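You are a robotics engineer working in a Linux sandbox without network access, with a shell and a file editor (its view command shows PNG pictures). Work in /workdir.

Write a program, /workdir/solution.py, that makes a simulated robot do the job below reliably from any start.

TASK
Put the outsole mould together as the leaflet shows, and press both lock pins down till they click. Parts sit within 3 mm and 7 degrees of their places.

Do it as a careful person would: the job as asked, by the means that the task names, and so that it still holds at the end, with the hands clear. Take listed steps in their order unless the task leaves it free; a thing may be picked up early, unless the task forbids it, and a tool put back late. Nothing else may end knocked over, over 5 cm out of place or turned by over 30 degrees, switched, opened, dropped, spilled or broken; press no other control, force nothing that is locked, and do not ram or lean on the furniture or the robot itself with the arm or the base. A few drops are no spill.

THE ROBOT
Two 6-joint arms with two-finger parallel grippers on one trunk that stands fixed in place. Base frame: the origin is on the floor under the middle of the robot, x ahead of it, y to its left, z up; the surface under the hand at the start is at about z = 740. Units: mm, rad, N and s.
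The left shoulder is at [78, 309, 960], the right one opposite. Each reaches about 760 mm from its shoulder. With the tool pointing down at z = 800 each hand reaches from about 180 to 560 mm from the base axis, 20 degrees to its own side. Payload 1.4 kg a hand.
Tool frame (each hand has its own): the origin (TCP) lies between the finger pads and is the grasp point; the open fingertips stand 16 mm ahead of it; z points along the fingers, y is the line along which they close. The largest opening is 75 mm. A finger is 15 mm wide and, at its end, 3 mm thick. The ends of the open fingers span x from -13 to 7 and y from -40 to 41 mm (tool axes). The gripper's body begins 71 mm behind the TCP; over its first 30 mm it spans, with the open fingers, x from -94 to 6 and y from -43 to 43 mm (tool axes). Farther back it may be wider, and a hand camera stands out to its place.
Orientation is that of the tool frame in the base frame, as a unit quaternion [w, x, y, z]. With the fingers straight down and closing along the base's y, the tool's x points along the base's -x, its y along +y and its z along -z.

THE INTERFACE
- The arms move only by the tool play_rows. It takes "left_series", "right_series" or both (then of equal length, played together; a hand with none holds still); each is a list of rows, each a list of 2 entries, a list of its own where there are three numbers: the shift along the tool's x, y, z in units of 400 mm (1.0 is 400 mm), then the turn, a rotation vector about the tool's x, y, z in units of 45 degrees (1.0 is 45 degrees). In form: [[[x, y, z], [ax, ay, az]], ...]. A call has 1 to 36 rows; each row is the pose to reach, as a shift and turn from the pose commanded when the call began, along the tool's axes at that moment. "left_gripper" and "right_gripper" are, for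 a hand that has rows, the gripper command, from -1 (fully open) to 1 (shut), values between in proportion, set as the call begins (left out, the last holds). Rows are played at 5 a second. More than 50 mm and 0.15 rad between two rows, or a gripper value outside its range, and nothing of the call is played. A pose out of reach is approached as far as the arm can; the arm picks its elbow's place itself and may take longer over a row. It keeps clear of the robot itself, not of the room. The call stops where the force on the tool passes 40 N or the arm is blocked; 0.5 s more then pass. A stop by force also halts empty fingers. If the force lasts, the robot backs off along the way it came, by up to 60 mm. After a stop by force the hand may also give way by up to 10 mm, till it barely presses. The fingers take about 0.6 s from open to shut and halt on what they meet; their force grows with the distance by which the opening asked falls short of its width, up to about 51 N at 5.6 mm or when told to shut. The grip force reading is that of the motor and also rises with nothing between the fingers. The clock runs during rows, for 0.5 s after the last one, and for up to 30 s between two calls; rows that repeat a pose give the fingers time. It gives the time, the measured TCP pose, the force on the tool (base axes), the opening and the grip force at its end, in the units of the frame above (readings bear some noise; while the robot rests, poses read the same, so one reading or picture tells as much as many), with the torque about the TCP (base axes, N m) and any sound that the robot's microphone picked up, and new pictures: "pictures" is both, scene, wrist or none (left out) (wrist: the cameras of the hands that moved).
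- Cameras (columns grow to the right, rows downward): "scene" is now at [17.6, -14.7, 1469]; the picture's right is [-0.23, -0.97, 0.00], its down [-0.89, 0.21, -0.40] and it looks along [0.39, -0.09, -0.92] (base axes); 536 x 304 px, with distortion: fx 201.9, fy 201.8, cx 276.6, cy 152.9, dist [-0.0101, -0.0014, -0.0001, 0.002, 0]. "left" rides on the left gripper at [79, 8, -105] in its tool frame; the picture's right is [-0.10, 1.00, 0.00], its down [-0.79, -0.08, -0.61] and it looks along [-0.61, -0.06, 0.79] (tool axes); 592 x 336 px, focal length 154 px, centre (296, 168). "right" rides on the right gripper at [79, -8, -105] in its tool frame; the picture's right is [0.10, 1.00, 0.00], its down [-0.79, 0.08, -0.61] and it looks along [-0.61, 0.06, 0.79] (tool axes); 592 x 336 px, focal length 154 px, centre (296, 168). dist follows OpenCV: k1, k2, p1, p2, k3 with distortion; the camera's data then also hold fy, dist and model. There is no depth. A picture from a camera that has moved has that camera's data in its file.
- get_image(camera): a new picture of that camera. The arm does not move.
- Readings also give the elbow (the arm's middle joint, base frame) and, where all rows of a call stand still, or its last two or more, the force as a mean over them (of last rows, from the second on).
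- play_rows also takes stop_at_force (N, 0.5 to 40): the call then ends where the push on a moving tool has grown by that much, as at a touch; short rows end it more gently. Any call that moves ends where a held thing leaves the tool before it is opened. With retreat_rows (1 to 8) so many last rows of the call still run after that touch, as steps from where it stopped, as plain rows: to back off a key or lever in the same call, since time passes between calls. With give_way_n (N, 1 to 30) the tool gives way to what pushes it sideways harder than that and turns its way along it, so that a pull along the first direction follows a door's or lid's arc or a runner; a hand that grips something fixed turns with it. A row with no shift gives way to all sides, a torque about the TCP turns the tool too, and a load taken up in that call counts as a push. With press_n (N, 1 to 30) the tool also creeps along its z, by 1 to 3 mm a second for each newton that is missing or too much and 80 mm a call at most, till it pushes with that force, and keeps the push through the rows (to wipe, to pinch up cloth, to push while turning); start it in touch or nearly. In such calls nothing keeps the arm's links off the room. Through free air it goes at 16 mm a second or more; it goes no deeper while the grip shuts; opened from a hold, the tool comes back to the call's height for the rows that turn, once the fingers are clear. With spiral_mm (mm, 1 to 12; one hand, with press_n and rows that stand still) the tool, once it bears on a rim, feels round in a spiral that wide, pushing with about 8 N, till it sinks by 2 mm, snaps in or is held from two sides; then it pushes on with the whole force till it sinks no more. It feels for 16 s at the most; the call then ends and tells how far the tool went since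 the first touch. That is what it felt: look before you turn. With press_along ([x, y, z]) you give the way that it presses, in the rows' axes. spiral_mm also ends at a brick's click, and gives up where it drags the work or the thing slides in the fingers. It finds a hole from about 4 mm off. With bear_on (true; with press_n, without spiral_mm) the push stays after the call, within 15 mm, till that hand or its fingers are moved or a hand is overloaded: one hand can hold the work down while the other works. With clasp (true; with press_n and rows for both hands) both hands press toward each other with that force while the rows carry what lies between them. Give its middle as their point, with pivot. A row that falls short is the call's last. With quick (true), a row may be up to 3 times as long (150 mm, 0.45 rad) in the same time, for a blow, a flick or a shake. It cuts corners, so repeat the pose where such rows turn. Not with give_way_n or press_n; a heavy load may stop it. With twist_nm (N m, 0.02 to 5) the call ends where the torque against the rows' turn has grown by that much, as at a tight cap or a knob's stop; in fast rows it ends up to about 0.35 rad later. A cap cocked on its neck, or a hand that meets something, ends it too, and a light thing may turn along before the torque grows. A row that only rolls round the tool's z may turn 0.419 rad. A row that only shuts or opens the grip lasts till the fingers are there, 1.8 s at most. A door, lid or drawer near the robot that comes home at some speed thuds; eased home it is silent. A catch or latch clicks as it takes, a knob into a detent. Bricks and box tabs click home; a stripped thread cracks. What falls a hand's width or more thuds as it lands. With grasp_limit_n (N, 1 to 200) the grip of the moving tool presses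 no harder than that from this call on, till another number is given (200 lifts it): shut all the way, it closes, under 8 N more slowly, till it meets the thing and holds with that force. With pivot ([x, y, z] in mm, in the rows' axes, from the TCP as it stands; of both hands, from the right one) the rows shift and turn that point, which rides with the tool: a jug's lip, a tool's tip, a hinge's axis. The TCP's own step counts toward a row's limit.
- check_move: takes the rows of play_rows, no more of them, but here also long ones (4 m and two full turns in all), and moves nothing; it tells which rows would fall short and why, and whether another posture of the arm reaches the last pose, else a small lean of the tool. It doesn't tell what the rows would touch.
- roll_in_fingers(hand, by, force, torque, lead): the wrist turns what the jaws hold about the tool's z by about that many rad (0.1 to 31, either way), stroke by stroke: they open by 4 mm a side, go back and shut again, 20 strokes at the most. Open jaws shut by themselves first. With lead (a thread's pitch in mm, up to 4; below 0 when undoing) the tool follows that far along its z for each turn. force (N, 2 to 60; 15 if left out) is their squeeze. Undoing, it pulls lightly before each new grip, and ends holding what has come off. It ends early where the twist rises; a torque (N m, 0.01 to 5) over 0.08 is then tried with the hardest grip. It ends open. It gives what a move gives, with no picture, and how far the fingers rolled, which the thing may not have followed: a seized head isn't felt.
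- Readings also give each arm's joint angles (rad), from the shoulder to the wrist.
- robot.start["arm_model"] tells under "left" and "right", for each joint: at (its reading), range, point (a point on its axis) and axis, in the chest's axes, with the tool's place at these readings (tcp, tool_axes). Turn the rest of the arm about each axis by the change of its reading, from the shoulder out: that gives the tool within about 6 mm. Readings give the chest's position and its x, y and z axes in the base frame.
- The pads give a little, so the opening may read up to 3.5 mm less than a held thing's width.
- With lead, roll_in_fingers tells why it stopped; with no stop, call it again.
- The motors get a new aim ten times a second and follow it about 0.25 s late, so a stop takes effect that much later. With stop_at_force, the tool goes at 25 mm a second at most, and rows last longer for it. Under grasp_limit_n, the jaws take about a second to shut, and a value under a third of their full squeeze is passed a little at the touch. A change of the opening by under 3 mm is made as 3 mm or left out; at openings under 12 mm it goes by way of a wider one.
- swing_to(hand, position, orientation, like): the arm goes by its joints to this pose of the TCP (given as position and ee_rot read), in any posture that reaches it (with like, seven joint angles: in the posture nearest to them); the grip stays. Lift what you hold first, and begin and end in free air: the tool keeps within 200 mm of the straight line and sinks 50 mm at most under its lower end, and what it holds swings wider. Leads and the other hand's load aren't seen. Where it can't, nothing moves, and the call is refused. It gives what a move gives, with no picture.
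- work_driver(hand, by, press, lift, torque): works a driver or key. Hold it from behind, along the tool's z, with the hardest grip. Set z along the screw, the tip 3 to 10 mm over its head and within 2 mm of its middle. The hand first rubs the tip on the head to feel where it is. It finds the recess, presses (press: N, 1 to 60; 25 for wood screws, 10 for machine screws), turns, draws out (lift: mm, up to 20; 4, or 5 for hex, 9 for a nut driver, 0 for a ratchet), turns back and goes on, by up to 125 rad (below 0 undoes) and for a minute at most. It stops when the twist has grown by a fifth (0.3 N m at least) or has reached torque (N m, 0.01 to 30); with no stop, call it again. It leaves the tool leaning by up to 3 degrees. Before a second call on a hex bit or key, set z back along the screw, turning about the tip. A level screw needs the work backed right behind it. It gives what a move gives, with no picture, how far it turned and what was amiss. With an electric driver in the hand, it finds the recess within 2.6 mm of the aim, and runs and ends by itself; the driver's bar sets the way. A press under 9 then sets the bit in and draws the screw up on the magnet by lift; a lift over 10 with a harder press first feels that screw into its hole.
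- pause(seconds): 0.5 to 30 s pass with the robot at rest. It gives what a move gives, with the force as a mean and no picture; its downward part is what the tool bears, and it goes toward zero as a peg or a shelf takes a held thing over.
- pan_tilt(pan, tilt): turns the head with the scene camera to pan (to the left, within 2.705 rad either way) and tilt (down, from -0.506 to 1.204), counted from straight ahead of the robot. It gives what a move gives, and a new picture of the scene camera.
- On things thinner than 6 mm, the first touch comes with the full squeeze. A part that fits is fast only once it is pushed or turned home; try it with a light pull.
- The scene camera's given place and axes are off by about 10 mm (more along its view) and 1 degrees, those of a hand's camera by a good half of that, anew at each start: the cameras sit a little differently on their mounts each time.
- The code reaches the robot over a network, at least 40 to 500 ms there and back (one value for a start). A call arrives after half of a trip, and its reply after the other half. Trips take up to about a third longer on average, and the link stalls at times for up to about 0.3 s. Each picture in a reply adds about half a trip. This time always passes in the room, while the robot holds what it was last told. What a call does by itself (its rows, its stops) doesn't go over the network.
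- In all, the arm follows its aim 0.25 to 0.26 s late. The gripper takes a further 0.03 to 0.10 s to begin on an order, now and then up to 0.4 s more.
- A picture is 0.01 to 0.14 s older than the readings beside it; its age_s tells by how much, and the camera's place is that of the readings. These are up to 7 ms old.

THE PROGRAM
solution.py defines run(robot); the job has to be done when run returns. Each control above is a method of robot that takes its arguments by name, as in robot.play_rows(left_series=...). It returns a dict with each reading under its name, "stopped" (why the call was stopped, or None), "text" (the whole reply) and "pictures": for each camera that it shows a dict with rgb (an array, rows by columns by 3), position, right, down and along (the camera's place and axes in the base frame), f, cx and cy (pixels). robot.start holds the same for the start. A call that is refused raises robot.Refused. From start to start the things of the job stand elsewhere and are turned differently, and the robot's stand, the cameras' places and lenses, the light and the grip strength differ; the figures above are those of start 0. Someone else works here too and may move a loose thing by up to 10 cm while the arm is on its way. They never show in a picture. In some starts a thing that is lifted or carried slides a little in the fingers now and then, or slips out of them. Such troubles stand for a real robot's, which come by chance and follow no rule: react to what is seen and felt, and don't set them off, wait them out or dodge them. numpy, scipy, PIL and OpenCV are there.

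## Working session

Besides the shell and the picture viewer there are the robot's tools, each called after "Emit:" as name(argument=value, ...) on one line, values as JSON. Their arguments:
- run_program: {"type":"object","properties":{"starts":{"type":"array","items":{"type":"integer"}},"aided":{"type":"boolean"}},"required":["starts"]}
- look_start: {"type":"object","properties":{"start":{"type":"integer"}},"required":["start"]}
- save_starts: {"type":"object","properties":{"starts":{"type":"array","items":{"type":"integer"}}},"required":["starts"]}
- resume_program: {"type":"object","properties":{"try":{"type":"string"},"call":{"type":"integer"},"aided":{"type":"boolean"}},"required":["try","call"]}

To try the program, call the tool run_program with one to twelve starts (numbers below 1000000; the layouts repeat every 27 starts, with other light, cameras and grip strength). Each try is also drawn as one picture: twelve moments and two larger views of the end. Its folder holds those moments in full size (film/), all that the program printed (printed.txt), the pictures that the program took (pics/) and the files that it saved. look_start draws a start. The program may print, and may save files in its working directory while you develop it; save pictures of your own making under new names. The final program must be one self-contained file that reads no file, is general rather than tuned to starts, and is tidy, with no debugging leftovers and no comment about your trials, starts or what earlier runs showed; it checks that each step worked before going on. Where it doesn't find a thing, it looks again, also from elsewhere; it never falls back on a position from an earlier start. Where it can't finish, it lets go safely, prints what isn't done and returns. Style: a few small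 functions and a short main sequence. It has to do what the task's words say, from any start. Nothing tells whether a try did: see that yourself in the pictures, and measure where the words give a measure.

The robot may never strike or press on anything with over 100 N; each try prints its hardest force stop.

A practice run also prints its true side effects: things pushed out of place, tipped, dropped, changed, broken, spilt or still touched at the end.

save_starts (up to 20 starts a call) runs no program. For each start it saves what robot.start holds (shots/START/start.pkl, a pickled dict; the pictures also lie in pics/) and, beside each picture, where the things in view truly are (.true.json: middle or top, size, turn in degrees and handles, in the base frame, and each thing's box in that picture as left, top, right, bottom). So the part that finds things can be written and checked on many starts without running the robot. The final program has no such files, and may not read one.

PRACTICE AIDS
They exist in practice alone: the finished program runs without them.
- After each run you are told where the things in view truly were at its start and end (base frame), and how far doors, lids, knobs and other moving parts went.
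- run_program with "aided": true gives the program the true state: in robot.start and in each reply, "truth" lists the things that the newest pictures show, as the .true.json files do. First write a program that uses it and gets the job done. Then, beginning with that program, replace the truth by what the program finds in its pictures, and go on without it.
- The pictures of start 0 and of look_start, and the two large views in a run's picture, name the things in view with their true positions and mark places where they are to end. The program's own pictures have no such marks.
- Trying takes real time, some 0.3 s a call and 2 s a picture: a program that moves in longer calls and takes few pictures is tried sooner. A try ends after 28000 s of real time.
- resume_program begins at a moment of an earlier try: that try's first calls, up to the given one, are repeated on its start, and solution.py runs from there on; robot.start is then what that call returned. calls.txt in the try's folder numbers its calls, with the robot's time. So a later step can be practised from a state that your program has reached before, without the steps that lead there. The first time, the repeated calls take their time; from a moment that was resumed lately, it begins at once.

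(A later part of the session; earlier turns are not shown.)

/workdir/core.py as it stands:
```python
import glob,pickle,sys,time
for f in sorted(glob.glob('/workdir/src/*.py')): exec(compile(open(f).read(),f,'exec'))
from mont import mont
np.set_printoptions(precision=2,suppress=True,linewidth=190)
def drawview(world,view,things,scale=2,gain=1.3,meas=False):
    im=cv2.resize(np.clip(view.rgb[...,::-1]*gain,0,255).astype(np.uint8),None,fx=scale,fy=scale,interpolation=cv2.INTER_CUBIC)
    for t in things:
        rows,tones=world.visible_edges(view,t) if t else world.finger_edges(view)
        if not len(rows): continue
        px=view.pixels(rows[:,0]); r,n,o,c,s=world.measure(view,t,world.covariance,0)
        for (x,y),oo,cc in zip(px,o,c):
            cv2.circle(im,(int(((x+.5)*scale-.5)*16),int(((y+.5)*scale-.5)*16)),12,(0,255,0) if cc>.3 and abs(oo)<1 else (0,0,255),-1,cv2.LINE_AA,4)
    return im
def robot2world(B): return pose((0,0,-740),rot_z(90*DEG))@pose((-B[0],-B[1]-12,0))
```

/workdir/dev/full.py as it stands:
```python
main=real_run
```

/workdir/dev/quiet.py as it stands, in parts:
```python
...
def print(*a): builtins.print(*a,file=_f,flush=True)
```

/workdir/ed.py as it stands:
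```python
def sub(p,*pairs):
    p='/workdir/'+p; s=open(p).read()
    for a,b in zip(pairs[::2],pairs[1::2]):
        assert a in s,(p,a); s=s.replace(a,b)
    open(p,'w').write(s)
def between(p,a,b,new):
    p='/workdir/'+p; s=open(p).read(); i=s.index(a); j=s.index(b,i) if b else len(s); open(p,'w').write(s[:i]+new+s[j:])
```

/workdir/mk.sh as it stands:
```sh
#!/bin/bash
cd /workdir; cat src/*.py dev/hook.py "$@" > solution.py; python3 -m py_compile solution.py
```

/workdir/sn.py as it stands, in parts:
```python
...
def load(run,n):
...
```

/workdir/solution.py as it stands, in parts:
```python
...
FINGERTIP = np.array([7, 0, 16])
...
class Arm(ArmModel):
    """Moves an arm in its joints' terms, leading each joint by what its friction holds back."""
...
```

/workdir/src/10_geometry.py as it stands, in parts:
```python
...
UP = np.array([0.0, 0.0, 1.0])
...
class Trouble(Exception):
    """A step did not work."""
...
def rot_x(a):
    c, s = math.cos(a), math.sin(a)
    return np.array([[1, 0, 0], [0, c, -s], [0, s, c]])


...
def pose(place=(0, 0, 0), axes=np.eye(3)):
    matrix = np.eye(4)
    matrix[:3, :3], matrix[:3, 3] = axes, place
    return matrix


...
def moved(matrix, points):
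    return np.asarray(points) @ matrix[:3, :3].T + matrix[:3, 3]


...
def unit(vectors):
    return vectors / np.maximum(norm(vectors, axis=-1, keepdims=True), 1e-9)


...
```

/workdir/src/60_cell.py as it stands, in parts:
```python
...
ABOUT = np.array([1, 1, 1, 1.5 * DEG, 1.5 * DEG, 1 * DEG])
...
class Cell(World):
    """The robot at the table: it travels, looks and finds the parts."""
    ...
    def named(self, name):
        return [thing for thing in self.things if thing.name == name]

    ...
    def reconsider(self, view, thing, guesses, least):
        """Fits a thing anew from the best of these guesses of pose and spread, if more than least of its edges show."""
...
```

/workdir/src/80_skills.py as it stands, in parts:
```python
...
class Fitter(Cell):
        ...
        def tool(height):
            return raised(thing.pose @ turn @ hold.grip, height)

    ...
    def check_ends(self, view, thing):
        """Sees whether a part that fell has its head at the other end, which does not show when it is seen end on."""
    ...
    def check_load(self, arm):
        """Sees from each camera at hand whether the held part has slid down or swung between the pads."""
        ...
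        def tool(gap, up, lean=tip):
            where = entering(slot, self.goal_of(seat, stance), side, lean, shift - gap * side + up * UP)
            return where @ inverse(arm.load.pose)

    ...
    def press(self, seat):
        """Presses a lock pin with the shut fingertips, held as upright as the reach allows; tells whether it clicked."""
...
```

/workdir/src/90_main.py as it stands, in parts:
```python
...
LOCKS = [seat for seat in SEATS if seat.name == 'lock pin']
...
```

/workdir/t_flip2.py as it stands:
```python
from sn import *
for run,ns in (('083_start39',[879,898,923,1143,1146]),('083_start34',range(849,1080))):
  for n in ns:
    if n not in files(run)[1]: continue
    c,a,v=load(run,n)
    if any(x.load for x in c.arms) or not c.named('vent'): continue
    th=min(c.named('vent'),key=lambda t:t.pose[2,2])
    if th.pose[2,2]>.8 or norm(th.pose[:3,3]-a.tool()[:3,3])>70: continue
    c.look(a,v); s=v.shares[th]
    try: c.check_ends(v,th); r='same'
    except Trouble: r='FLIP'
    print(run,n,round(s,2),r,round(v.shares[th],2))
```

View /workdir/v/c.png

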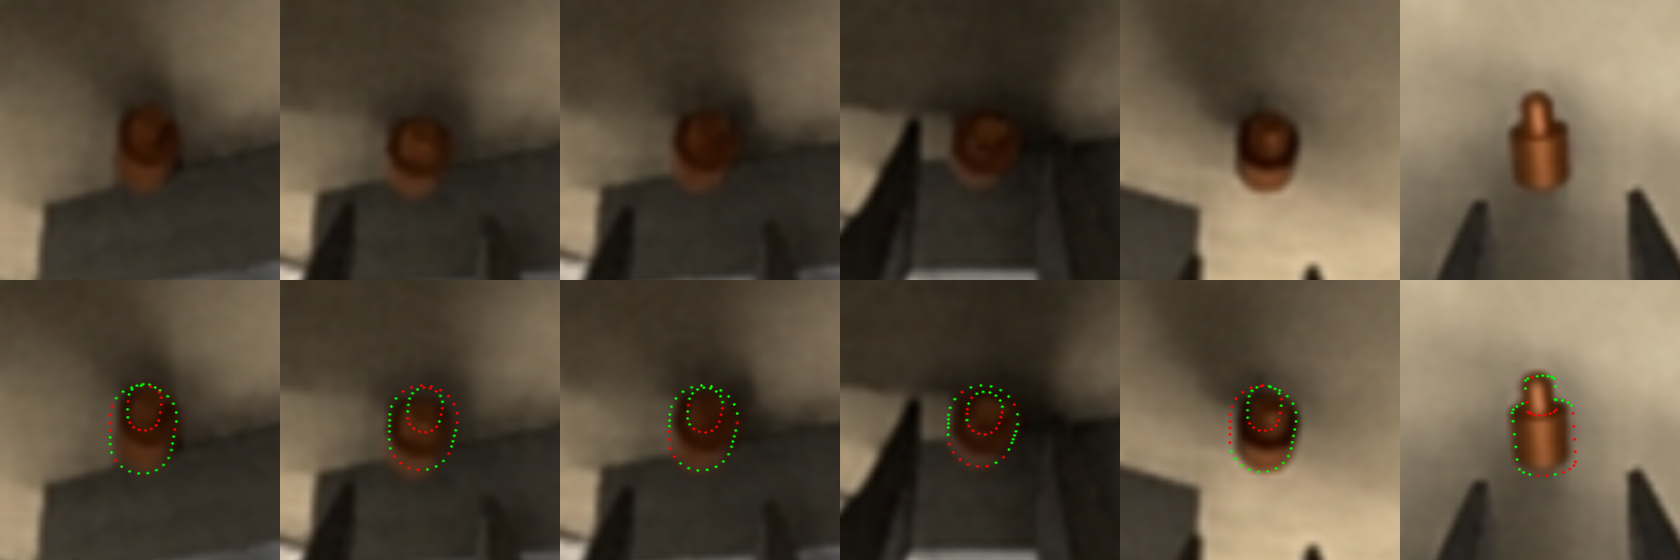

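```bash
cd /workdir; cat > e.py <<'E'
from ed import *
between('src/80_skills.py',"    def check_ends(","    def check_load(",'''    def check_ends(self, view, thing):
        """Sees whether a part that fell has its head at the other end, which shows only from the side."""
        axis, head = thing.pose[:3, 2], thing.prisms[0]
        if abs(axis @ unit(thing.pose[:3, 3] - view.camera[:3, 3])) < 0.7:
            flips = [thing.pose @ pose(UP * (head.top + end), rot_x(math.pi)) for end in (0, head.bottom)]
            self.reconsider(view, thing, [(flip, ABOUT) for flip in flips], max(view.shares[thing] + 0.25, 0.5))
        if axis @ thing.pose[:3, 2] < 0:
            self.suspects.discard(thing)
            raise Trouble(f'the {thing.name} lies the other way round')

''')
E
python3 e.py; python3 t_flip2.py | grep -E "FLIP"; cat dry.py | head -40
```

```text
083_start39 923 0.31 FLIP 0.74
from core import *
import json,types
NAMES={'heel tread plate':'heel','arch tread plate':'arch','ball tread plate':'ball','toe tread plate':'toe','size stamp':'stamp','heel filler':'filler','mould frame':'frame','mould lid':'lid','guide pin':'guide pin','air vent':'vent','pouring bush':'bush','lock pin':'lock pin'}
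class Fake:
    Refused=KeyError
    def __init__(s,st): s.start=st
def play(s,aims,width=None,**k):
    s.aim=np.array(aims[-1]); s.angles=np.array(getattr(s,'_goal',s.aim)); s.__dict__.pop('_goal',None)
    if width is not None: s.width=width or W[0]
    return {'text':'click','stopped':None}
def follow(s,path,width=None):
    c=C[0]; tools=[s.root()@chain(a+s.bias(s.angles))[0] for a in path]
    h=hand_clearance(tools,{s.width},c.standing())
    if h<-1.5: NOTES.append(f'hit{h:.0f}')
    Q[0]=min(Q[0],min(a[2] for a in path)); s._goal=path[-1]; play(s,path,width)
def urge(s,steps):
    s._goal=s.nearest(steps[-1][0]); Q[0]=min(Q[0],s._goal[2]); return play(s,[s._goal])
Arm.play,Arm.follow,Arm.urge=play,follow,urge; Arm.settle_aim=lambda s:None
Cell.picture=lambda s,arm:types.SimpleNamespace(arm=arm)
def creep(s,tool,push,tol): s.angles=s.aim=s.nearest(tool); Q[0]=min(Q[0],s.angles[2]); return np.zeros(3)
Arm.creep=creep
_watch=Cell.watch
def watch(s,arm):
    _watch(s,arm)
    if not s.watchers: NOTES.append('NOWATCH')
Cell.watch=watch
_thread=Fitter.thread
def thread(s,arm,seat,stance): _thread(s,arm,seat,stance); arm.angles=arm.aim=arm.nearest(s.goal_of(seat,stance)@inverse(arm.load.pose))
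Fitter.thread=thread
Cell.look=lambda s,arm,view=None:types.SimpleNamespace(shares=collections.defaultdict(lambda:1),camera=arm.tool()@arm.mount())
World.doubt=lambda s,key,*a,**k:s.slots.setdefault(key,0)
def hand_over(s,thing,arm):
    tool,where=(arm or thing.holder).tool(),thing.where(); (arm or thing.holder).load=thing if arm else None
    thing.holder,thing.pose=arm,inverse(tool)@where if arm else where
World.hand_over=hand_over
W=[0];C=[None];NOTES=[];Q=[0]
def pitch(T): return round(math.atan2(-T[2,0],-T[2,2])/DEG)
_plan=Fitter.plan
def plan(s,thing,seat):
    t0=time.time(); h=_plan(s,thing,seat)
```

```bash
cd /workdir; cat > t_pr2.py <<'E'
from sn import *
import types
c,a,v=load('083_start30',966)
c.fitted={LOCKS[1]:min(c.named('lock pin'),key=lambda t:t.pose[0,3])}
def play(s,aims,width=None,**k):
    s.aim=np.array(aims[-1]); lead=s.aim-s.angles
    if moved(s.tool(s.aim),FINGERTIP)[2]>96: s.angles=s.aim
    else: print('lead',np.round(lead,2))
    if lead[1]>.2 and moved(s.tool(s.aim),FINGERTIP)[2]<96: s.heard+='snap'
Arm.play=play; Arm.settle_aim=lambda s:None; Arm.meets_other=lambda s,p:False
def follow(s,path,width=None): s.angles=s.aim=path[-1]
Arm.follow=follow
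Cell.look=lambda s,arm,view=None:None
print(c.press(LOCKS[1]),c.fitted[LOCKS[1]].pose[:3,3])
E
python3 t_pr2.py; python3 - <<'E'
import json,glob
for s in range(20):
    for f in glob.glob(f'/workdir/shots/{s}/pics/*.true.json'):
        t=json.load(open(f)); t=t['things'] if isinstance(t,dict) else t
        b=[x for x in t if x['name']=='pouring bush']
        if b: print(s,(b[0]['centre'][0]+104,b[0]['centre'][1]-325),end=' | '); break
E
ls runs | tail -40 | tr '\n' ' '
```

```text
lead [-0.    0.04 -0.    0.03  0.   -0.  ]
lead [-0.    0.02  0.06  0.05  0.   -0.  ]
lead [-0.    0.03  0.09  0.08  0.   -0.  ]
lead [-0.    0.05  0.13  0.12  0.   -0.  ]
lead [-0.    0.05  0.16  0.11  0.01 -0.  ]
lead [-0.    0.07  0.17  0.11  0.01 -0.  ]
lead [-0.    0.09  0.19  0.1   0.01 -0.  ]
lead [-0.    0.1   0.21  0.1   0.01 -0.  ]
lead [-0.    0.12  0.23  0.1   0.01 -0.  ]
lead [-0.    0.13  0.24  0.09  0.01 -0.  ]
lead [-0.    0.15  0.26  0.09  0.01  0.  ]
lead [-0.    0.16  0.28  0.09  0.01  0.  ]
lead [0.   0.18 0.29 0.08 0.01 0.  ]
lead [0.   0.19 0.31 0.08 0.01 0.01]
lead [0.   0.21 0.32 0.08 0.02 0.01]
lead [0.   0.02 0.01 0.01 0.   0.  ]
True [-119.    0.   16.]
0 (547.0, -90.0) | 1 (547.0, -90.0) | 2 (497.0, 110.0) | 3 (597.0, -90.0) | 4 (547.0, -90.0) | 5 (497.0, 60.0) | 6 (547.0, -40.0) | 7 (447.0, 10.0) | 8 (447.0, 10.0) | 9 (547.0, 10.0) | 10 (547.0, 10.0) | 11 (547.0, 60.0) | 12 (547.0, 110.0) | 13 (447.0, 60.0) | 14 (547.0, 60.0) | 15 (547.0, -40.0) | 16 (447.0, -90.0) | 17 (497.0, -40.0) | 18 (447.0, -40.0) | 19 (547.0, 60.0) | 063_start9 064_start9 065_start9 066_start9 067_start9 068_start8 069_start10 070_start10 071_start10 072_start14 072_start15 072_start16 072_start8 073_start0 073_start10 073_start17 073_start18 074_start10 074_start14 074_start15 074_start17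 075_start10 075_start13 075_start14 075_start19 076_start14 077_start14 078_start14 079_start14 080_start14 081_start14 082_start14 083_start28 083_start30 083_start32 083_start34 083_start36 083_start39 083_start40 083_start41 
```

```bash
cd /workdir; ./mk.sh dev/full.py; cp -r src src_bak10
```

```text
(no output)
```

Emit:
run_program(starts=[30,39,56,58,60,62,65,69], aided=true)

```text
start 30: the program ran to its end; ended at 2089 s after 1085 calls; force stops 0; side effects: none; picture: runs/084_start30/film.png
truly, at the start (base frame, mm): heel tread plate middle [488.0, -467.0, 752.0], turned 100.0 degrees; arch tread plate middle [397.0, -370.0, 747.0], turned -170.0 degrees; ball tread plate middle [498.0, -324.0, 747.0], turned 2.0 degrees; toe tread plate middle [617.0, -387.0, 747.0], turned 166.0 degrees; size stamp middle [517.0, -251.0, 750.0], turned 77.0 degrees; heel filler middle [574.0, -310.0, 745.0], turned -144.0 degrees; mould frame middle [484.0, -87.0, 751.0], turned -92.0 degrees; mould lid middle [540.0, 111.0, 755.0], turned 2.0 degrees; guide pin middle [667.0, 235.0, 782.0], turned -90.0 degrees; air vent middle [453.0, 235.0, 776.0], turned -90.0 degrees; guide pin middle [627.0, 235.0, 782.0], turned -90.0 degrees; air vent middle [419.0, 235.0, 776.0], turned -90.0 degrees; pouring bush middle [493.0, 235.0, 779.0], turned -90.0 degrees; lock pin middle [393.0, 29.0, 750.0], turned 109.0 degrees; lock pin middle [696.0, 323.0, 750.0], turned -152.0 degrees; yellow sandal middle [477.0, 495.0, 760.0], turned -5.0 degrees
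truly, at the end (base frame, mm): mould frame middle [597.0, -90.0, 779.0], turned -90.0 degrees; mould lid middle [597.0, -91.0, 805.0], turned -90.0 degrees; guide pin middle [597.0, 4.0, 780.0], turned -124.0 degrees; air vent middle [597.0, -149.0, 800.0], turned -135.0 degrees; guide pin middle [597.0, -184.0, 780.0], turned -124.0 degrees; air vent middle [598.0, -25.0, 800.0], turned -149.0 degrees; pouring bush middle [598.0, -55.0, 803.0], turned -120.0 degrees; lock pin middle [597.0, -209.0, 786.0], turned -176.0 degrees; lock pin middle [597.0, 29.0, 804.0], turned -142.0 degrees; yellow sandal middle [477.0, 495.0, 760.0], turned -5.0 degrees; shoe box right lid wing middle [431.0, 673.0, 741.0], turned to 0.0 degrees (shut 90.0, open 0.0); shoe box lid flap middle [552.0, 580.0, 741.0], turned to 0.0 degrees (shut 90.0, open 0.0); buckle pack middle [627.0, 495.0, 751.0], turned -82.0 degrees; shoe box lid middle [552.0, 676.0, 741.0], turned to 0.0 degrees (shut 90.0, open 0.0)
truly, parts that move: shoe box right lid wing turns from 90 (shut) to 0 (open) degrees: 0 at the start, 0 to 0 on the way, 0 at the end; shoe box lid flap turns from 90 (shut) to 0 (open) degrees: 0 at the start, 0 to 0 on the way, 0 at the end; shoe box lid turns from 90 (shut) to 0 (open) degrees: 0 at the start, 0 to 0 on the way, 0 at the end; shoe box right back ear turns from 90 (shut) to 0 (open) degrees: 0 at the start, 0 to 0 on the way, 0 at the end; shoe box left lid wing turns from 90 (shut) to 0 (open) degrees: 0 at the start, 0 to 0 on the way, 0 at the end
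Not finished, as a lock pin does not click. Not in place: nothing. Lock pins not pressed home: 1.

start 39: the program ran to its end; ended at 1818 s after 812 calls; force stops 0; side effects: none; picture: runs/084_start39/film.png
truly, at the start (base frame, mm): heel tread plate middle [645.0, -183.0, 752.0], turned 101.0 degrees; arch tread plate middle [553.0, -162.0, 747.0], turned -21.0 degrees; ball tread plate middle [642.0, 41.0, 747.0], turned 75.0 degrees; toe tread plate middle [473.0, -168.0, 747.0], turned -172.0 degrees; size stamp middle [570.0, -261.0, 750.0], turned -20.0 degrees; heel filler middle [630.0, -289.0, 745.0], turned -98.0 degrees; mould frame middle [443.0, 56.0, 751.0], turned 95.0 degrees; mould lid middle [536.0, 306.0, 755.0], turned -11.0 degrees; guide pin middle [617.0, 435.0, 782.0], turned -90.0 degrees; air vent middle [403.0, 435.0, 776.0], turned -90.0 degrees; guide pin middle [577.0, 435.0, 782.0], turned -90.0 degrees; air vent middle [369.0, 435.0, 776.0], turned -90.0 degrees; pouring bush middle [443.0, 435.0, 779.0], turned -90.0 degrees; lock pin middle [340.0, 123.0, 750.0], turned -110.0 degrees; lock pin middle [350.0, 277.0, 750.0], turned 102.0 degrees; yellow sandal middle [427.0, 695.0, 760.0], turned -5.0 degrees
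truly, at the end (base frame, mm): mould frame middle [546.0, 110.0, 779.0], turned -90.0 degrees; mould lid middle [546.0, 110.0, 805.0], turned -90.0 degrees; guide pin middle [547.0, 204.0, 780.0], turned -101.0 degrees; guide pin middle [547.0, 16.0, 780.0], turned -134.0 degrees; air vent middle [546.0, 176.0, 800.0], turned 180.0 degrees; pouring bush middle [547.0, 146.0, 803.0], turned 179.0 degrees; lock pin middle [547.0, -9.0, 786.0], turned 164.0 degrees; lock pin middle [547.0, 229.0, 786.0], turned 166.0 degrees; yellow sandal middle [427.0, 695.0, 760.0], turned -5.0 degrees

start 56: the program ran to its end; ended at 2883 s after 1302 calls; force stops 0; side effects: none; picture: runs/084_start56/film.png
truly, at the start (base frame, mm): heel tread plate middle [327.0, -238.0, 752.0], turned 88.0 degrees; arch tread plate middle [425.0, -214.0, 747.0], turned -75.0 degrees; ball tread plate middle [515.0, -224.0, 747.0], turned 112.0 degrees; toe tread plate middle [489.0, -101.0, 747.0], turned -133.0 degrees; size stamp middle [595.0, -74.0, 750.0], turned 149.0 degrees; heel filler middle [609.0, -196.0, 745.0], turned -7.0 degrees; mould frame middle [377.0, 0.0, 751.0], turned 79.0 degrees; mould lid middle [478.0, 348.0, 755.0], turned 1.0 degrees; guide pin middle [567.0, 435.0, 782.0], turned -90.0 degrees; air vent middle [353.0, 435.0, 776.0], turned -90.0 degrees; air vent middle [319.0, 435.0, 776.0], turned -90.0 degrees; pouring bush middle [393.0, 435.0, 779.0], turned -90.0 degrees; lock pin middle [274.0, 246.0, 750.0], turned 136.0 degrees; lock pin middle [550.0, 280.0, 750.0], turned 58.0 degrees
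truly, at the end (base frame, mm): mould frame middle [496.0, 110.0, 779.0], turned -90.0 degrees; mould lid middle [496.0, 110.0, 805.0], turned -90.0 degrees; guide pin middle [497.0, 204.0, 780.0], turned -123.0 degrees; air vent middle [497.0, 176.0, 800.0], turned 118.0 degrees; guide pin middle [497.0, 16.0, 780.0], turned -123.0 degrees; air vent middle [497.0, 52.0, 800.0], turned 139.0 degrees; pouring bush middle [497.0, 146.0, 803.0], turned -76.0 degrees; lock pin middle [497.0, 229.0, 786.0], turned 152.0 degrees; lock pin middle [497.0, -9.0, 786.0], turned 8.0 degrees; yellow sandal middle [377.0, 695.0, 760.0], turned -5.0 degrees; buckle pack middle [527.0, 695.0, 751.0], turned -82.0 degrees
truly, parts that move: shoe box lid flap turns from 90 (shut) to 0 (open) degrees: 0 at the start, 0 to 0 on the way, 0 at the end

start 58: the program ran to its end; ended at 2176 s after 875 calls; force stops 0; side effects: none; picture: runs/084_start58/film.png
truly, at the start (base frame, mm): heel tread plate middle [415.0, -357.0, 752.0], turned -169.0 degrees; arch tread plate middle [408.0, -504.0, 747.0], turned -107.0 degrees; ball tread plate middle [498.0, -383.0, 747.0], turned 69.0 degrees; toe tread plate middle [644.0, -88.0, 747.0], turned 155.0 degrees; size stamp middle [397.0, -456.0, 750.0], turned -171.0 degrees; heel filler middle [335.0, -435.0, 745.0], turned -66.0 degrees; mould frame middle [383.0, -53.0, 751.0], turned -51.0 degrees; mould lid middle [475.0, 140.0, 755.0], turned -3.0 degrees; guide pin middle [617.0, 235.0, 782.0], turned -90.0 degrees; air vent middle [403.0, 235.0, 776.0], turned -90.0 degrees; guide pin middle [577.0, 235.0, 782.0], turned -90.0 degrees; air vent middle [369.0, 235.0, 776.0], turned -90.0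 degrees; pouring bush middle [443.0, 235.0, 779.0], turned -90.0 degrees; lock pin middle [508.0, 276.0, 750.0], turned 67.0 degrees; lock pin middle [771.0, 185.0, 750.0], turned 44.0 degrees; yellow sandal middle [427.0, 495.0, 760.0], turned -5.0 degrees
truly, at the end (base frame, mm): mould frame middle [546.0, -90.0, 779.0], turned -90.0 degrees; mould lid middle [546.0, -90.0, 805.0], turned -90.0 degrees; guide pin middle [547.0, 4.0, 780.0], turned -124.0 degrees; air vent middle [547.0, -148.0, 800.0], turned -135.0 degrees; guide pin middle [547.0, -184.0, 780.0], turned -102.0 degrees; air vent middle [547.0, -24.0, 800.0], turned -135.0 degrees; pouring bush middle [547.0, -54.0, 803.0], turned -120.0 degrees; lock pin middle [547.0, 29.0, 786.0], turned -170.0 degrees; lock pin middle [547.0, -209.0, 786.0], turned -107.0 degrees; yellow sandal middle [427.0, 495.0, 760.0], turned -5.0 degrees; shoe box right lid wing middle [381.0, 673.0, 741.0], turned to 0.0 degrees (shut 90.0, open 0.0); shoe box lid flap middle [502.0, 580.0, 741.0], turned to 0.0 degrees (shut 90.0, open 0.0); buckle pack middle [577.0, 495.0, 751.0], turned -82.0 degrees; shoe box lid middle [502.0, 676.0, 741.0], turned to 0.0 degrees (shut 90.0, open 0.0)
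truly, parts that move: shoe box right lid wing turns from 90 (shut) to 0 (open) degrees: 0 at the start, 0 to 0 on the way, 0 at the end; shoe box lid flap turns from 90 (shut) to 0 (open) degrees: 0 at the start, 0 to 0 on the way, 0 at the end; shoe box left lid wing turns from 90 (shut) to 0 (open) degrees: 0 at the start, 0 to 0 on the way, 0 at the end; shoe box lid turns from 90 (shut) to 0 (open) degrees: 0 at the start, 0 to 0 on the way, 0 at the end

start 60: the program ran to its end; ended at 1791 s after 852 calls; force stops 0; side effects: none; picture: runs/084_start60/film.png
truly, at the start (base frame, mm): heel tread plate middle [654.0, -361.0, 752.0], turned 176.0 degrees; arch tread plate middle [396.0, -312.0, 747.0], turned 37.0 degrees; ball tread plate middle [444.0, -418.0, 747.0], turned -72.0 degrees; toe tread plate middle [587.0, -232.0, 747.0], turned 37.0 degrees; heel filler middle [347.0, -219.0, 745.0], turned -31.0 degrees; mould frame middle [445.0, -105.0, 751.0], turned -97.0 degrees; mould lid middle [486.0, 159.0, 755.0], turned 0.0 degrees; guide pin middle [617.0, 285.0, 782.0], turned -90.0 degrees; air vent middle [403.0, 285.0, 776.0], turned -90.0 degrees; guide pin middle [577.0, 285.0, 782.0], turned -90.0 degrees; air vent middle [369.0, 285.0, 776.0], turned -90.0 degrees; pouring bush middle [443.0, 285.0, 779.0], turned -90.0 degrees; lock pin middle [398.0, 361.0, 750.0], turned -178.0 degrees; lock pin middle [658.0, 225.0, 750.0], turned -6.0 degrees; yellow sandal middle [427.0, 545.0, 760.0], turned -5.0 degrees; shoe box lid flap middle [502.0, 630.0, 741.0], turned to 0.0 degrees (shut 90.0, open 0.0)
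truly, at the end (base frame, mm): mould frame middle [547.0, -40.0, 779.0], turned -90.0 degrees; mould lid middle [547.0, -40.0, 805.0], turned -90.0 degrees; guide pin middle [547.0, 54.0, 780.0], turned -124.0 degrees; air vent middle [547.0, -98.0, 800.0], turned -135.0 degrees; guide pin middle [547.0, -134.0, 780.0], turned -124.0 degrees; air vent middle [547.0, 26.0, 800.0], turned -151.0 degrees; pouring bush middle [547.0, -4.0, 803.0], turned -149.0 degrees; lock pin middle [547.0, 79.0, 786.0], turned 162.0 degrees; lock pin middle [547.0, -159.0, 786.0], turned 112.0 degrees; yellow sandal middle [427.0, 545.0, 760.0], turned -5.0 degrees; shoe box lid flap middle [502.0, 630.0, 741.0], turned to 0.0 degrees (shut 90.0, open 0.0); shoe box right lid wing middle [381.0, 723.0, 741.0], turned to 0.0 degrees (shut 90.0, open 0.0); buckle pack middle [577.0, 545.0, 751.0], turned -82.0 degrees; shoe box lid middle [502.0, 726.0, 741.0], turned to 0.0 degrees (shut 90.0, open 0.0)
truly, parts that move: shoe box lid flap turns from 90 (shut) to 0 (open) degrees: 0 at the start, 0 to 0 on the way, 0 at the end; shoe box right lid wing turns from 90 (shut) to 0 (open) degrees: 0 at the start, 0 to 0 on the way, 0 at the end; shoe box lid turns from 90 (shut) to 0 (open) degrees: 0 at the start, 0 to 0 on the way, 0 at the end

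start 62: the program ran to its end; ended at 2027 s after 835 calls; force stops 0; side effects: none; picture: runs/084_start62/film.png
truly, at the start (base frame, mm): heel tread plate middle [263.0, -270.0, 752.0], turned 139.0 degrees; arch tread plate middle [440.0, -178.0, 747.0], turned 11.0 degrees; ball tread plate middle [547.0, 8.0, 747.0], turned -173.0 degrees; toe tread plate middle [464.0, -324.0, 747.0], turned -40.0 degrees; size stamp middle [300.0, -183.0, 750.0], turned 56.0 degrees; heel filler middle [330.0, -231.0, 745.0], turned -121.0 degrees; mould frame middle [301.0, 21.0, 751.0], turned -108.0 degrees; mould lid middle [356.0, 265.0, 755.0], turned 2.0 degrees; guide pin middle [517.0, 335.0, 782.0], turned -90.0 degrees; air vent middle [303.0, 335.0, 776.0], turned -90.0 degrees; guide pin middle [477.0, 335.0, 782.0], turned -90.0 degrees; air vent middle [269.0, 335.0, 776.0], turned -90.0 degrees; pouring bush middle [343.0, 335.0, 779.0], turned -90.0 degrees; lock pin middle [458.0, 441.0, 750.0], turned -133.0 degrees; lock pin middle [542.0, 143.0, 750.0], turned -82.0 degrees; yellow sandal middle [327.0, 595.0, 760.0], turned -5.0 degrees
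truly, at the end (base frame, mm): mould frame middle [447.0, 10.0, 779.0], turned -90.0 degrees; mould lid middle [446.0, 10.0, 805.0], turned -90.0 degrees; guide pin middle [447.0, 104.0, 780.0], turned -123.0 degrees; air vent middle [447.0, -48.0, 800.0], turned 172.0 degrees; guide pin middle [447.0, -84.0, 780.0], turned -146.0 degrees; air vent middle [447.0, 76.0, 800.0], turned 135.0 degrees; pouring bush middle [447.0, 46.0, 803.0], turned -179.0 degrees; lock pin middle [447.0, 129.0, 786.0], turned -169.0 degrees; lock pin middle [447.0, -109.0, 786.0], turned 99.0 degrees; yellow sandal middle [327.0, 595.0, 760.0], turned -5.0 degrees; buckle pack middle [477.0, 595.0, 751.0], turned -82.0 degrees; shoe box lid flap middle [402.0, 680.0, 741.0], turned to 0.0 degrees (shut 90.0, open 0.0); shoe box right lid wing middle [281.0, 773.0, 741.0], turned to 0.0 degrees (shut 90.0, open 0.0); shoe box lid middle [402.0, 776.0, 741.0], turned to 0.0 degrees (shut 90.0, open 0.0)
truly, parts that move: shoe box lid flap turns from 90 (shut) to 0 (open) degrees: 0 at the start, 0 to 0 on the way, 0 at the end; shoe box right lid wing turns from 90 (shut) to 0 (open) degrees: 0 at the start, 0 to 0 on the way, 0 at the end; shoe box lid turns from 90 (shut) to 0 (open) degrees: 0 at the start, 0 to 0 on the way, 0 at the end; shoe box left lid wing turns from 90 (shut) to 0 (open) degrees: 0 at the start, 0 to 0 on the way, 0 at the end

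start 65: the program ran to its end; ended at 2324 s after 951 calls; force stops 0; side effects: none; picture: runs/084_start65/film.png
truly, at the start (base frame, mm): heel tread plate middle [714.0, -195.0, 752.0], turned -29.0 degrees; arch tread plate middle [369.0, -265.0, 747.0], turned 46.0 degrees; ball tread plate middle [494.0, -269.0, 747.0], turned 24.0 degrees; toe tread plate middle [571.0, -172.0, 747.0], turned -21.0 degrees; heel filler middle [422.0, -373.0, 745.0], turned -107.0 degrees; mould frame middle [426.0, -48.0, 751.0], turned -69.0 degrees; mould lid middle [517.0, 313.0, 755.0], turned 2.0 degrees; guide pin middle [617.0, 385.0, 782.0], turned -90.0 degrees; air vent middle [403.0, 385.0, 776.0], turned -90.0 degrees; guide pin middle [577.0, 385.0, 782.0], turned -90.0 degrees; air vent middle [369.0, 385.0, 776.0], turned -90.0 degrees; pouring bush middle [443.0, 385.0, 779.0], turned -90.0 degrees; lock pin middle [364.0, 509.0, 750.0], turned -175.0 degrees; lock pin middle [569.0, 234.0, 750.0], turned -90.0 degrees; yellow sandal middle [427.0, 645.0, 760.0], turned -5.0 degrees; shoe box lid flap middle [502.0, 730.0, 741.0], turned to 0.0 degrees (shut 90.0, open 0.0)
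truly, at the end (base frame, mm): mould frame middle [546.0, 60.0, 779.0], turned -90.0 degrees; mould lid middle [546.0, 59.0, 805.0], turned -90.0 degrees; guide pin middle [547.0, 154.0, 780.0], turned -124.0 degrees; air vent middle [547.0, 1.0, 800.0], turned -135.0 degrees; guide pin middle [547.0, -34.0, 780.0], turned -124.0 degrees; air vent middle [547.0, 125.0, 800.0], turned -104.0 degrees; pouring bush middle [547.0, 95.0, 803.0], turned -165.0 degrees; lock pin middle [547.0, 179.0, 786.0], turned 168.0 degrees; lock pin middle [547.0, -59.0, 786.0], turned 178.0 degrees; yellow sandal middle [427.0, 645.0, 760.0], turned -5.0 degrees; buckle pack middle [577.0, 645.0, 751.0], turned -82.0 degrees
truly, parts that move: shoe box lid flap turns from 90 (shut) to 0 (open) degrees: 0 at the start, 0 to 0 on the way, 0 at the end; shoe box right lid wing turns from 90 (shut) to 0 (open) degrees: 0 at the start, 0 to 0 on the way, 0 at the end

start 69: the program ran to its end; ended at 2575 s after 1097 calls; force stops 0; side effects: none; picture: runs/084_start69/film.png
truly, at the start (base frame, mm): heel tread plate middle [706.0, -281.0, 752.0], turned 34.0 degrees; arch tread plate middle [645.0, -56.0, 747.0], turned -45.0 degrees; ball tread plate middle [622.0, -270.0, 747.0], turned -89.0 degrees; toe tread plate middle [520.0, -233.0, 747.0], turned -44.0 degrees; size stamp middle [445.0, -219.0, 750.0], turned 175.0 degrees; heel filler middle [446.0, -136.0, 745.0], turned 139.0 degrees; mould frame middle [368.0, -118.0, 751.0], turned 91.0 degrees; mould lid middle [488.0, 141.0, 755.0], turned 22.0 degrees; guide pin middle [617.0, 285.0, 782.0], turned -90.0 degrees; air vent middle [403.0, 285.0, 776.0], turned -90.0 degrees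; guide pin middle [577.0, 285.0, 782.0], turned -90.0 degrees; air vent middle [369.0, 285.0, 776.0], turned -90.0 degrees; pouring bush middle [443.0, 285.0, 779.0], turned -90.0 degrees; lock pin middle [550.0, 328.0, 750.0], turned 118.0 degrees; lock pin middle [350.0, 337.0, 750.0], turned 70.0 degrees
truly, at the end (base frame, mm): mould frame middle [546.0, -40.0, 779.0], turned -90.0 degrees; mould lid middle [546.0, -40.0, 805.0], turned -90.0 degrees; guide pin middle [547.0, 54.0, 780.0], turned -124.0 degrees; air vent middle [546.0, -98.0, 800.0], turned -134.0 degrees; guide pin middle [547.0, -134.0, 780.0], turned -101.0 degrees; air vent middle [547.0, 27.0, 800.0], turned -150.0 degrees; pouring bush middle [546.0, -4.0, 803.0], turned -136.0 degrees; lock pin middle [547.0, -159.0, 786.0], turned -146.0 degrees; lock pin middle [547.0, 79.0, 786.0], turned -158.0 degrees; yellow sandal middle [427.0, 545.0, 760.0], turned -5.0 degrees; shoe box right lid wing middle [381.0, 723.0, 741.0], turned to 0.0 degrees (shut 90.0, open 0.0); shoe box lid flap middle [502.0, 630.0, 741.0], turned to 0.0 degrees (shut 90.0, open 0.0); buckle pack middle [577.0, 545.0, 751.0], turned -82.0 degrees; shoe box lid middle [502.0, 726.0, 741.0], turned to 0.0 degrees (shut 90.0, open 0.0)
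truly, parts that move: shoe box right lid wing turns from 90 (shut) to 0 (open) degrees: 0 at the start, 0 to 0 on the way, 0 at the end; shoe box lid flap turns from 90 (shut) to 0 (open) degrees: 0 at the start, 0 to 0 on the way, 0 at the end; shoe box left lid wing turns from 90 (shut) to 0 (open) degrees: 0 at the start, 0 to 0 on the way, 0 at the end; shoe box lid turns from 90 (shut) to 0 (open) degrees: 0 at the start, 0 to 0 on the way, 0 at the end
```

```bash
cd /workdir; python3 an.py 084_start30 084_start39 084_start56 084_start58 084_start60 084_start62 084_start65 084_start69 | sed -E 's/[GVL]\([-0-9,]*\)t[0-9]+(y-?[0-9]+)? ?//g; s/ slid@[0-9]+/ s/g' | fold -w 250
```

```text
## 084_start30

60:0 stamp rc5w11p30/30 ok | 93:1 arch rc7w37p30/30 ok | 128:2 heel rc14w43p45/45 ok | 168:3 toe rc14w57p40/40 ok | 209:4 ball rc16w34p-5/-5>T rc11w58p45/45 x@294 x@320 ok | 348:5 filler rc6w24p35/35 x@381 ok | 410:6 guide pin lc13w10p45/45 ok rc6w10
p40/40 s ok | 482:7 guide pin lc7w10p45/45 ok | 519:8 frame rc9w7p35/35 ok | 557:9 lid lc12w12p40/40>T s rc5w36p35/35 ok | 640:10 bush lc9w24p50/50  | 684:11 vent rc9w13p50/50  | 723:12 vent rc8w13p45/46 s  | 773:13 lock pin rc14w20p10/10>T rc8w20p-3
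5/56 s s s  | 894:14 lock pin lc29w7p50/50>T rc8w20p-35/56 s s s  | 996:mend (snap) pressed@1018 True   STOP@1033 <1034 the left arm fell short: stopped in row 4 (left hand> pressed@1036 False   STOP@1048 <1049 the left arm fell short: stopped in row
 4 (left hand> pressed@1051 False   STOP@1064 <1065 the left arm fell short: stopped in row 4 (left hand> pressed@1067 False   STOP@1078 <1079 the left arm fell short: stopped in row 4 (left hand> pressed@1081 False   <1081 a lock pin does not click>
## 084_start39

44:0 stamp rc7w11p45/45 ok | 78:1 arch rc10w37p15/15>T lc5w37p20/20 ok | 139:2 heel rc14w44p35/35>T lc7w43p-10/-10 ok | 206:3 toe lc10w32p40/40 s ok | 247:4 ball lc20w34p40/40>T s lc10w59p-20/-20 ok | 312:5 filler rc9w24p50/50 ok | 356:6 guide pin lc
4w10p30/30 ok | 388:7 guide pin lc5w10p35/35 s ok | 422:8 frame lc11w7p0/0 ok | 455:9 lid lc5w36p25/25 ok | 501:10 bush lc4w24p25/25  | 552:11 vent lc4w13p25/25  | 589:12 vent lc5w13p25/25  | 631:13 lock pin lc12w20p-25/66  | 681:14 lock pin lc11w20p
-25/66  | 760:mend (snap) pressed@784 True   (snap) pressed@805 True   | 805:mend
## 084_start56

54:0 stamp rc6w11p40/40 ok | 94:1 arch rc10w37p45/45 s ok | 134:2 heel rc10w44p0/0>T lc6w43p0/0 ok | 207:3 toe lc7w32p35/35 ok | 252:4 ball rc12w59p40/40 ok | 294:5 filler rc8w24p45/45 x@322 s x@337 s ok | 365:6 guide pin lc3w10p20/20 ok | 400:7 guid
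e pin lc3w10p20/20 ok | 438:8 frame lc7w59p0/0 ok | 475:9 lid lc4w12p15/15 ok | 531:10 bush lc3w24p5/5  | 582:11 vent lc4w13p20/20  | 622:12 vent lc4w13p1/0 <635 the right hand has no free way>  | 663:13 lock pin lc16w7p20/20>T lc8w20p-35/55 <703 som
ething is in the way of the left hand> lc14w20p0/0>T lc11w20p-30/61 STOP@751 <752 the left arm fell short: stopped in row 1 (left hand> lc14w20p-30/61  (thud) | 829:14 lock pin lc11w20p-25/66 s  | 931:mend UNSEATED@939 | 939:11 vent lc21w13p0/0>T lc2
4w13p-24/66 s s  UNSEATED@1035 | 1035:12 vent lc4w13p5/6 <1071 the right hand has no free way> <1142 the vent does not go in> lc4w13p15/15 <1170 the vent is not where it was> DRAG@1181 DRAG@1188 lc20w13p0/0>T <1207 the vent lies the other way round> 
lc16w13p-24/66  (snap) pressed@1277 True   (snap) pressed@1295 True   | 1295:mend
## 084_start58

54:0 stamp rc4w11p25/25 ok | 88:1 arch rc4w37p25/25 ok | 124:2 heel rc9w43p35/35 ok | 162:3 toe rc23w32p40/40>T rc8w32p20/20 ok | 223:4 ball rc10w58p-15/-15 ok | 260:5 filler rc5w24p30/30 ok | 299:6 guide pin lc12w10p55/55 ok | 332:7 guide pin lc5w10
p35/35 ok | 368:8 frame rc8w7p25/25 ok | 403:9 lid rc10w36p45/45 ok | 458:10 bush lc7w24p40/40  | 517:11 vent rc8w13p45/45  | 561:12 vent lc7w13p40/40  | 604:13 lock pin DRAG@608 lc26w7p35/35>T rc8w20p-35/56 <663 the lock pin is not between the finge
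rs> rc8w20p-35/56 s s  | 718:14 lock pin lc16w7p10/10>T rc9w20p-35/56 s s s s  | 800:mend (snap) pressed@826 True   STOP@843 <844 the left arm fell short: stopped in row 4 (left hand> pressed@846 False   (snap) pressed@866 True   | 866:mend
## 084_start60

40:0 stamp rc5w11p35/35 ok | 79:1 arch rc10w43p0/0>T rc5w37p30/30 ok | 137:2 heel rc10w43p40/40 ok | 176:3 toe rc14w57p20/20>T rc6w32p20/20 ok | 234:4 ball rc10w58p-15/-15 ok | 275:5 filler lc6w24p35/35 ok | 315:6 guide pin lc8w10p45/45 ok | 351:7 gu
ide pin lc4w10p30/30 ok | 385:8 frame rc8w7p25/25 ok | 419:9 lid lc10w12p50/50 ok | 479:10 bush lc5w24p35/35  | 522:11 vent lc7w13p40/40 s  | 565:12 vent lc5w13p30/30  | 608:13 lock pin lc23w7p0/0>T lc8w20p-35/56 s s s  | 699:14 lock pin lc15w20p-5/-
5>T lc8w20p-35/56 s s  | 800:mend (snap) pressed@824 True   (snap) pressed@843 True   | 843:mend
## 084_start62

61:0 stamp rc4w11p20/20 ok | 99:1 arch rc6w37p20/20 ok | 144:2 heel rc11w43p-5/-5>T lc6w43p20/20 ok | 205:3 toe rc5w32p10/10 ok | 240:4 ball rc8w59p35/35 ok | 276:5 filler rc5w24p25/25 ok | 314:6 guide pin lc4w10p25/25 ok | 346:7 guide pin lc2w10p10/
10 ok | 377:8 frame rc6w7p15/15 ok | 416:9 lid lc3w12p15/15 ok | 474:10 bush lc3w24p10/10  | 531:11 vent lc4w13p20/20  | 570:12 vent lc4w13p5/5  | 609:13 lock pin lc18w20p20/20>T lc8w20p-35/56 s s  | 695:14 lock pin lc14w20p0/0>T lc11w20p-25/66  | 78
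1:mend (snap) pressed@810 True   (snap) pressed@827 True   | 827:mend
## 084_start65

61:0 stamp rc8w11p45/45 ok | 105:1 arch rc9w37p-5/-5>T lc5w37p25/25 ok | 172:2 heel rc24w46p50/50>T lc8w43p30/30 ok | 244:3 toe rc8w32p35/35 ok | 281:4 ball rc16w34p-5/-5>T rc10w58p40/40 ok | 351:5 filler rc8w24p45/45 ok | 390:6 guide pin lc5w10p40/4
0 ok | 421:7 guide pin lc4w10p30/30 ok | 455:8 frame lc9w7p30/30 ok | 489:9 lid lc7w36p30/30 ok | 541:10 bush lc5w24p25/25  | 583:11 vent lc5w13p30/30  | 645:12 vent lc4w13p25/26  | 683:13 lock pin lc15w20p15/15>T rc8w20p-35/56 s s s s s  | 823:14 lo
ck pin lc13w20p-25/66  | 892:mend (snap) pressed@922 True   (snap) pressed@942 True   | 942:mend
## 084_start69

38:0 stamp rc4w11p30/30 ok | 73:1 arch rc11w37p40/40 s ok | 136:2 heel rc24w43p50/50>T lc11w44p40/40 <176 the heel is not between the fingers> lc12w44p40/40 x@206 s s x@226 x@240 s x@255 <256 the heel does not go in> lc16w43p16/10>T s rc10w43p40/40 o
k | 335:3 toe rc6w32p20/20 ok | 373:4 ball rc14w34p30/30>T STOP@386 <387 the right arm fell short: stopped in row 5 (right ha> rc17w34p45/45>T rc8w58p30/30 ok | 461:5 filler rc6w24p35/35 ok | 501:6 guide pin lc9w10p55/55 ok | 536:7 guide pin lc5w10p3
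5/35 ok | 572:8 frame rc15w59p-5/-5>T s rc7w7p30/30 ok | 628:9 lid lc8w12p10/10>T rc5w36p30/30 ok | 702:10 bush lc6w24p35/35  | 767:11 vent lc8w13p45/45  | 811:12 vent lc6w13p35/35  | 865:13 lock pin lc16w7p15/15>T rc9w20p-35/56 s s  | 947:14 lock pi
n lc15w7p0/0>T rc11w20p-35/56  | 1040:mend (snap) pressed@1067 True   (snap) pressed@1088 True   | 1088:mend
```

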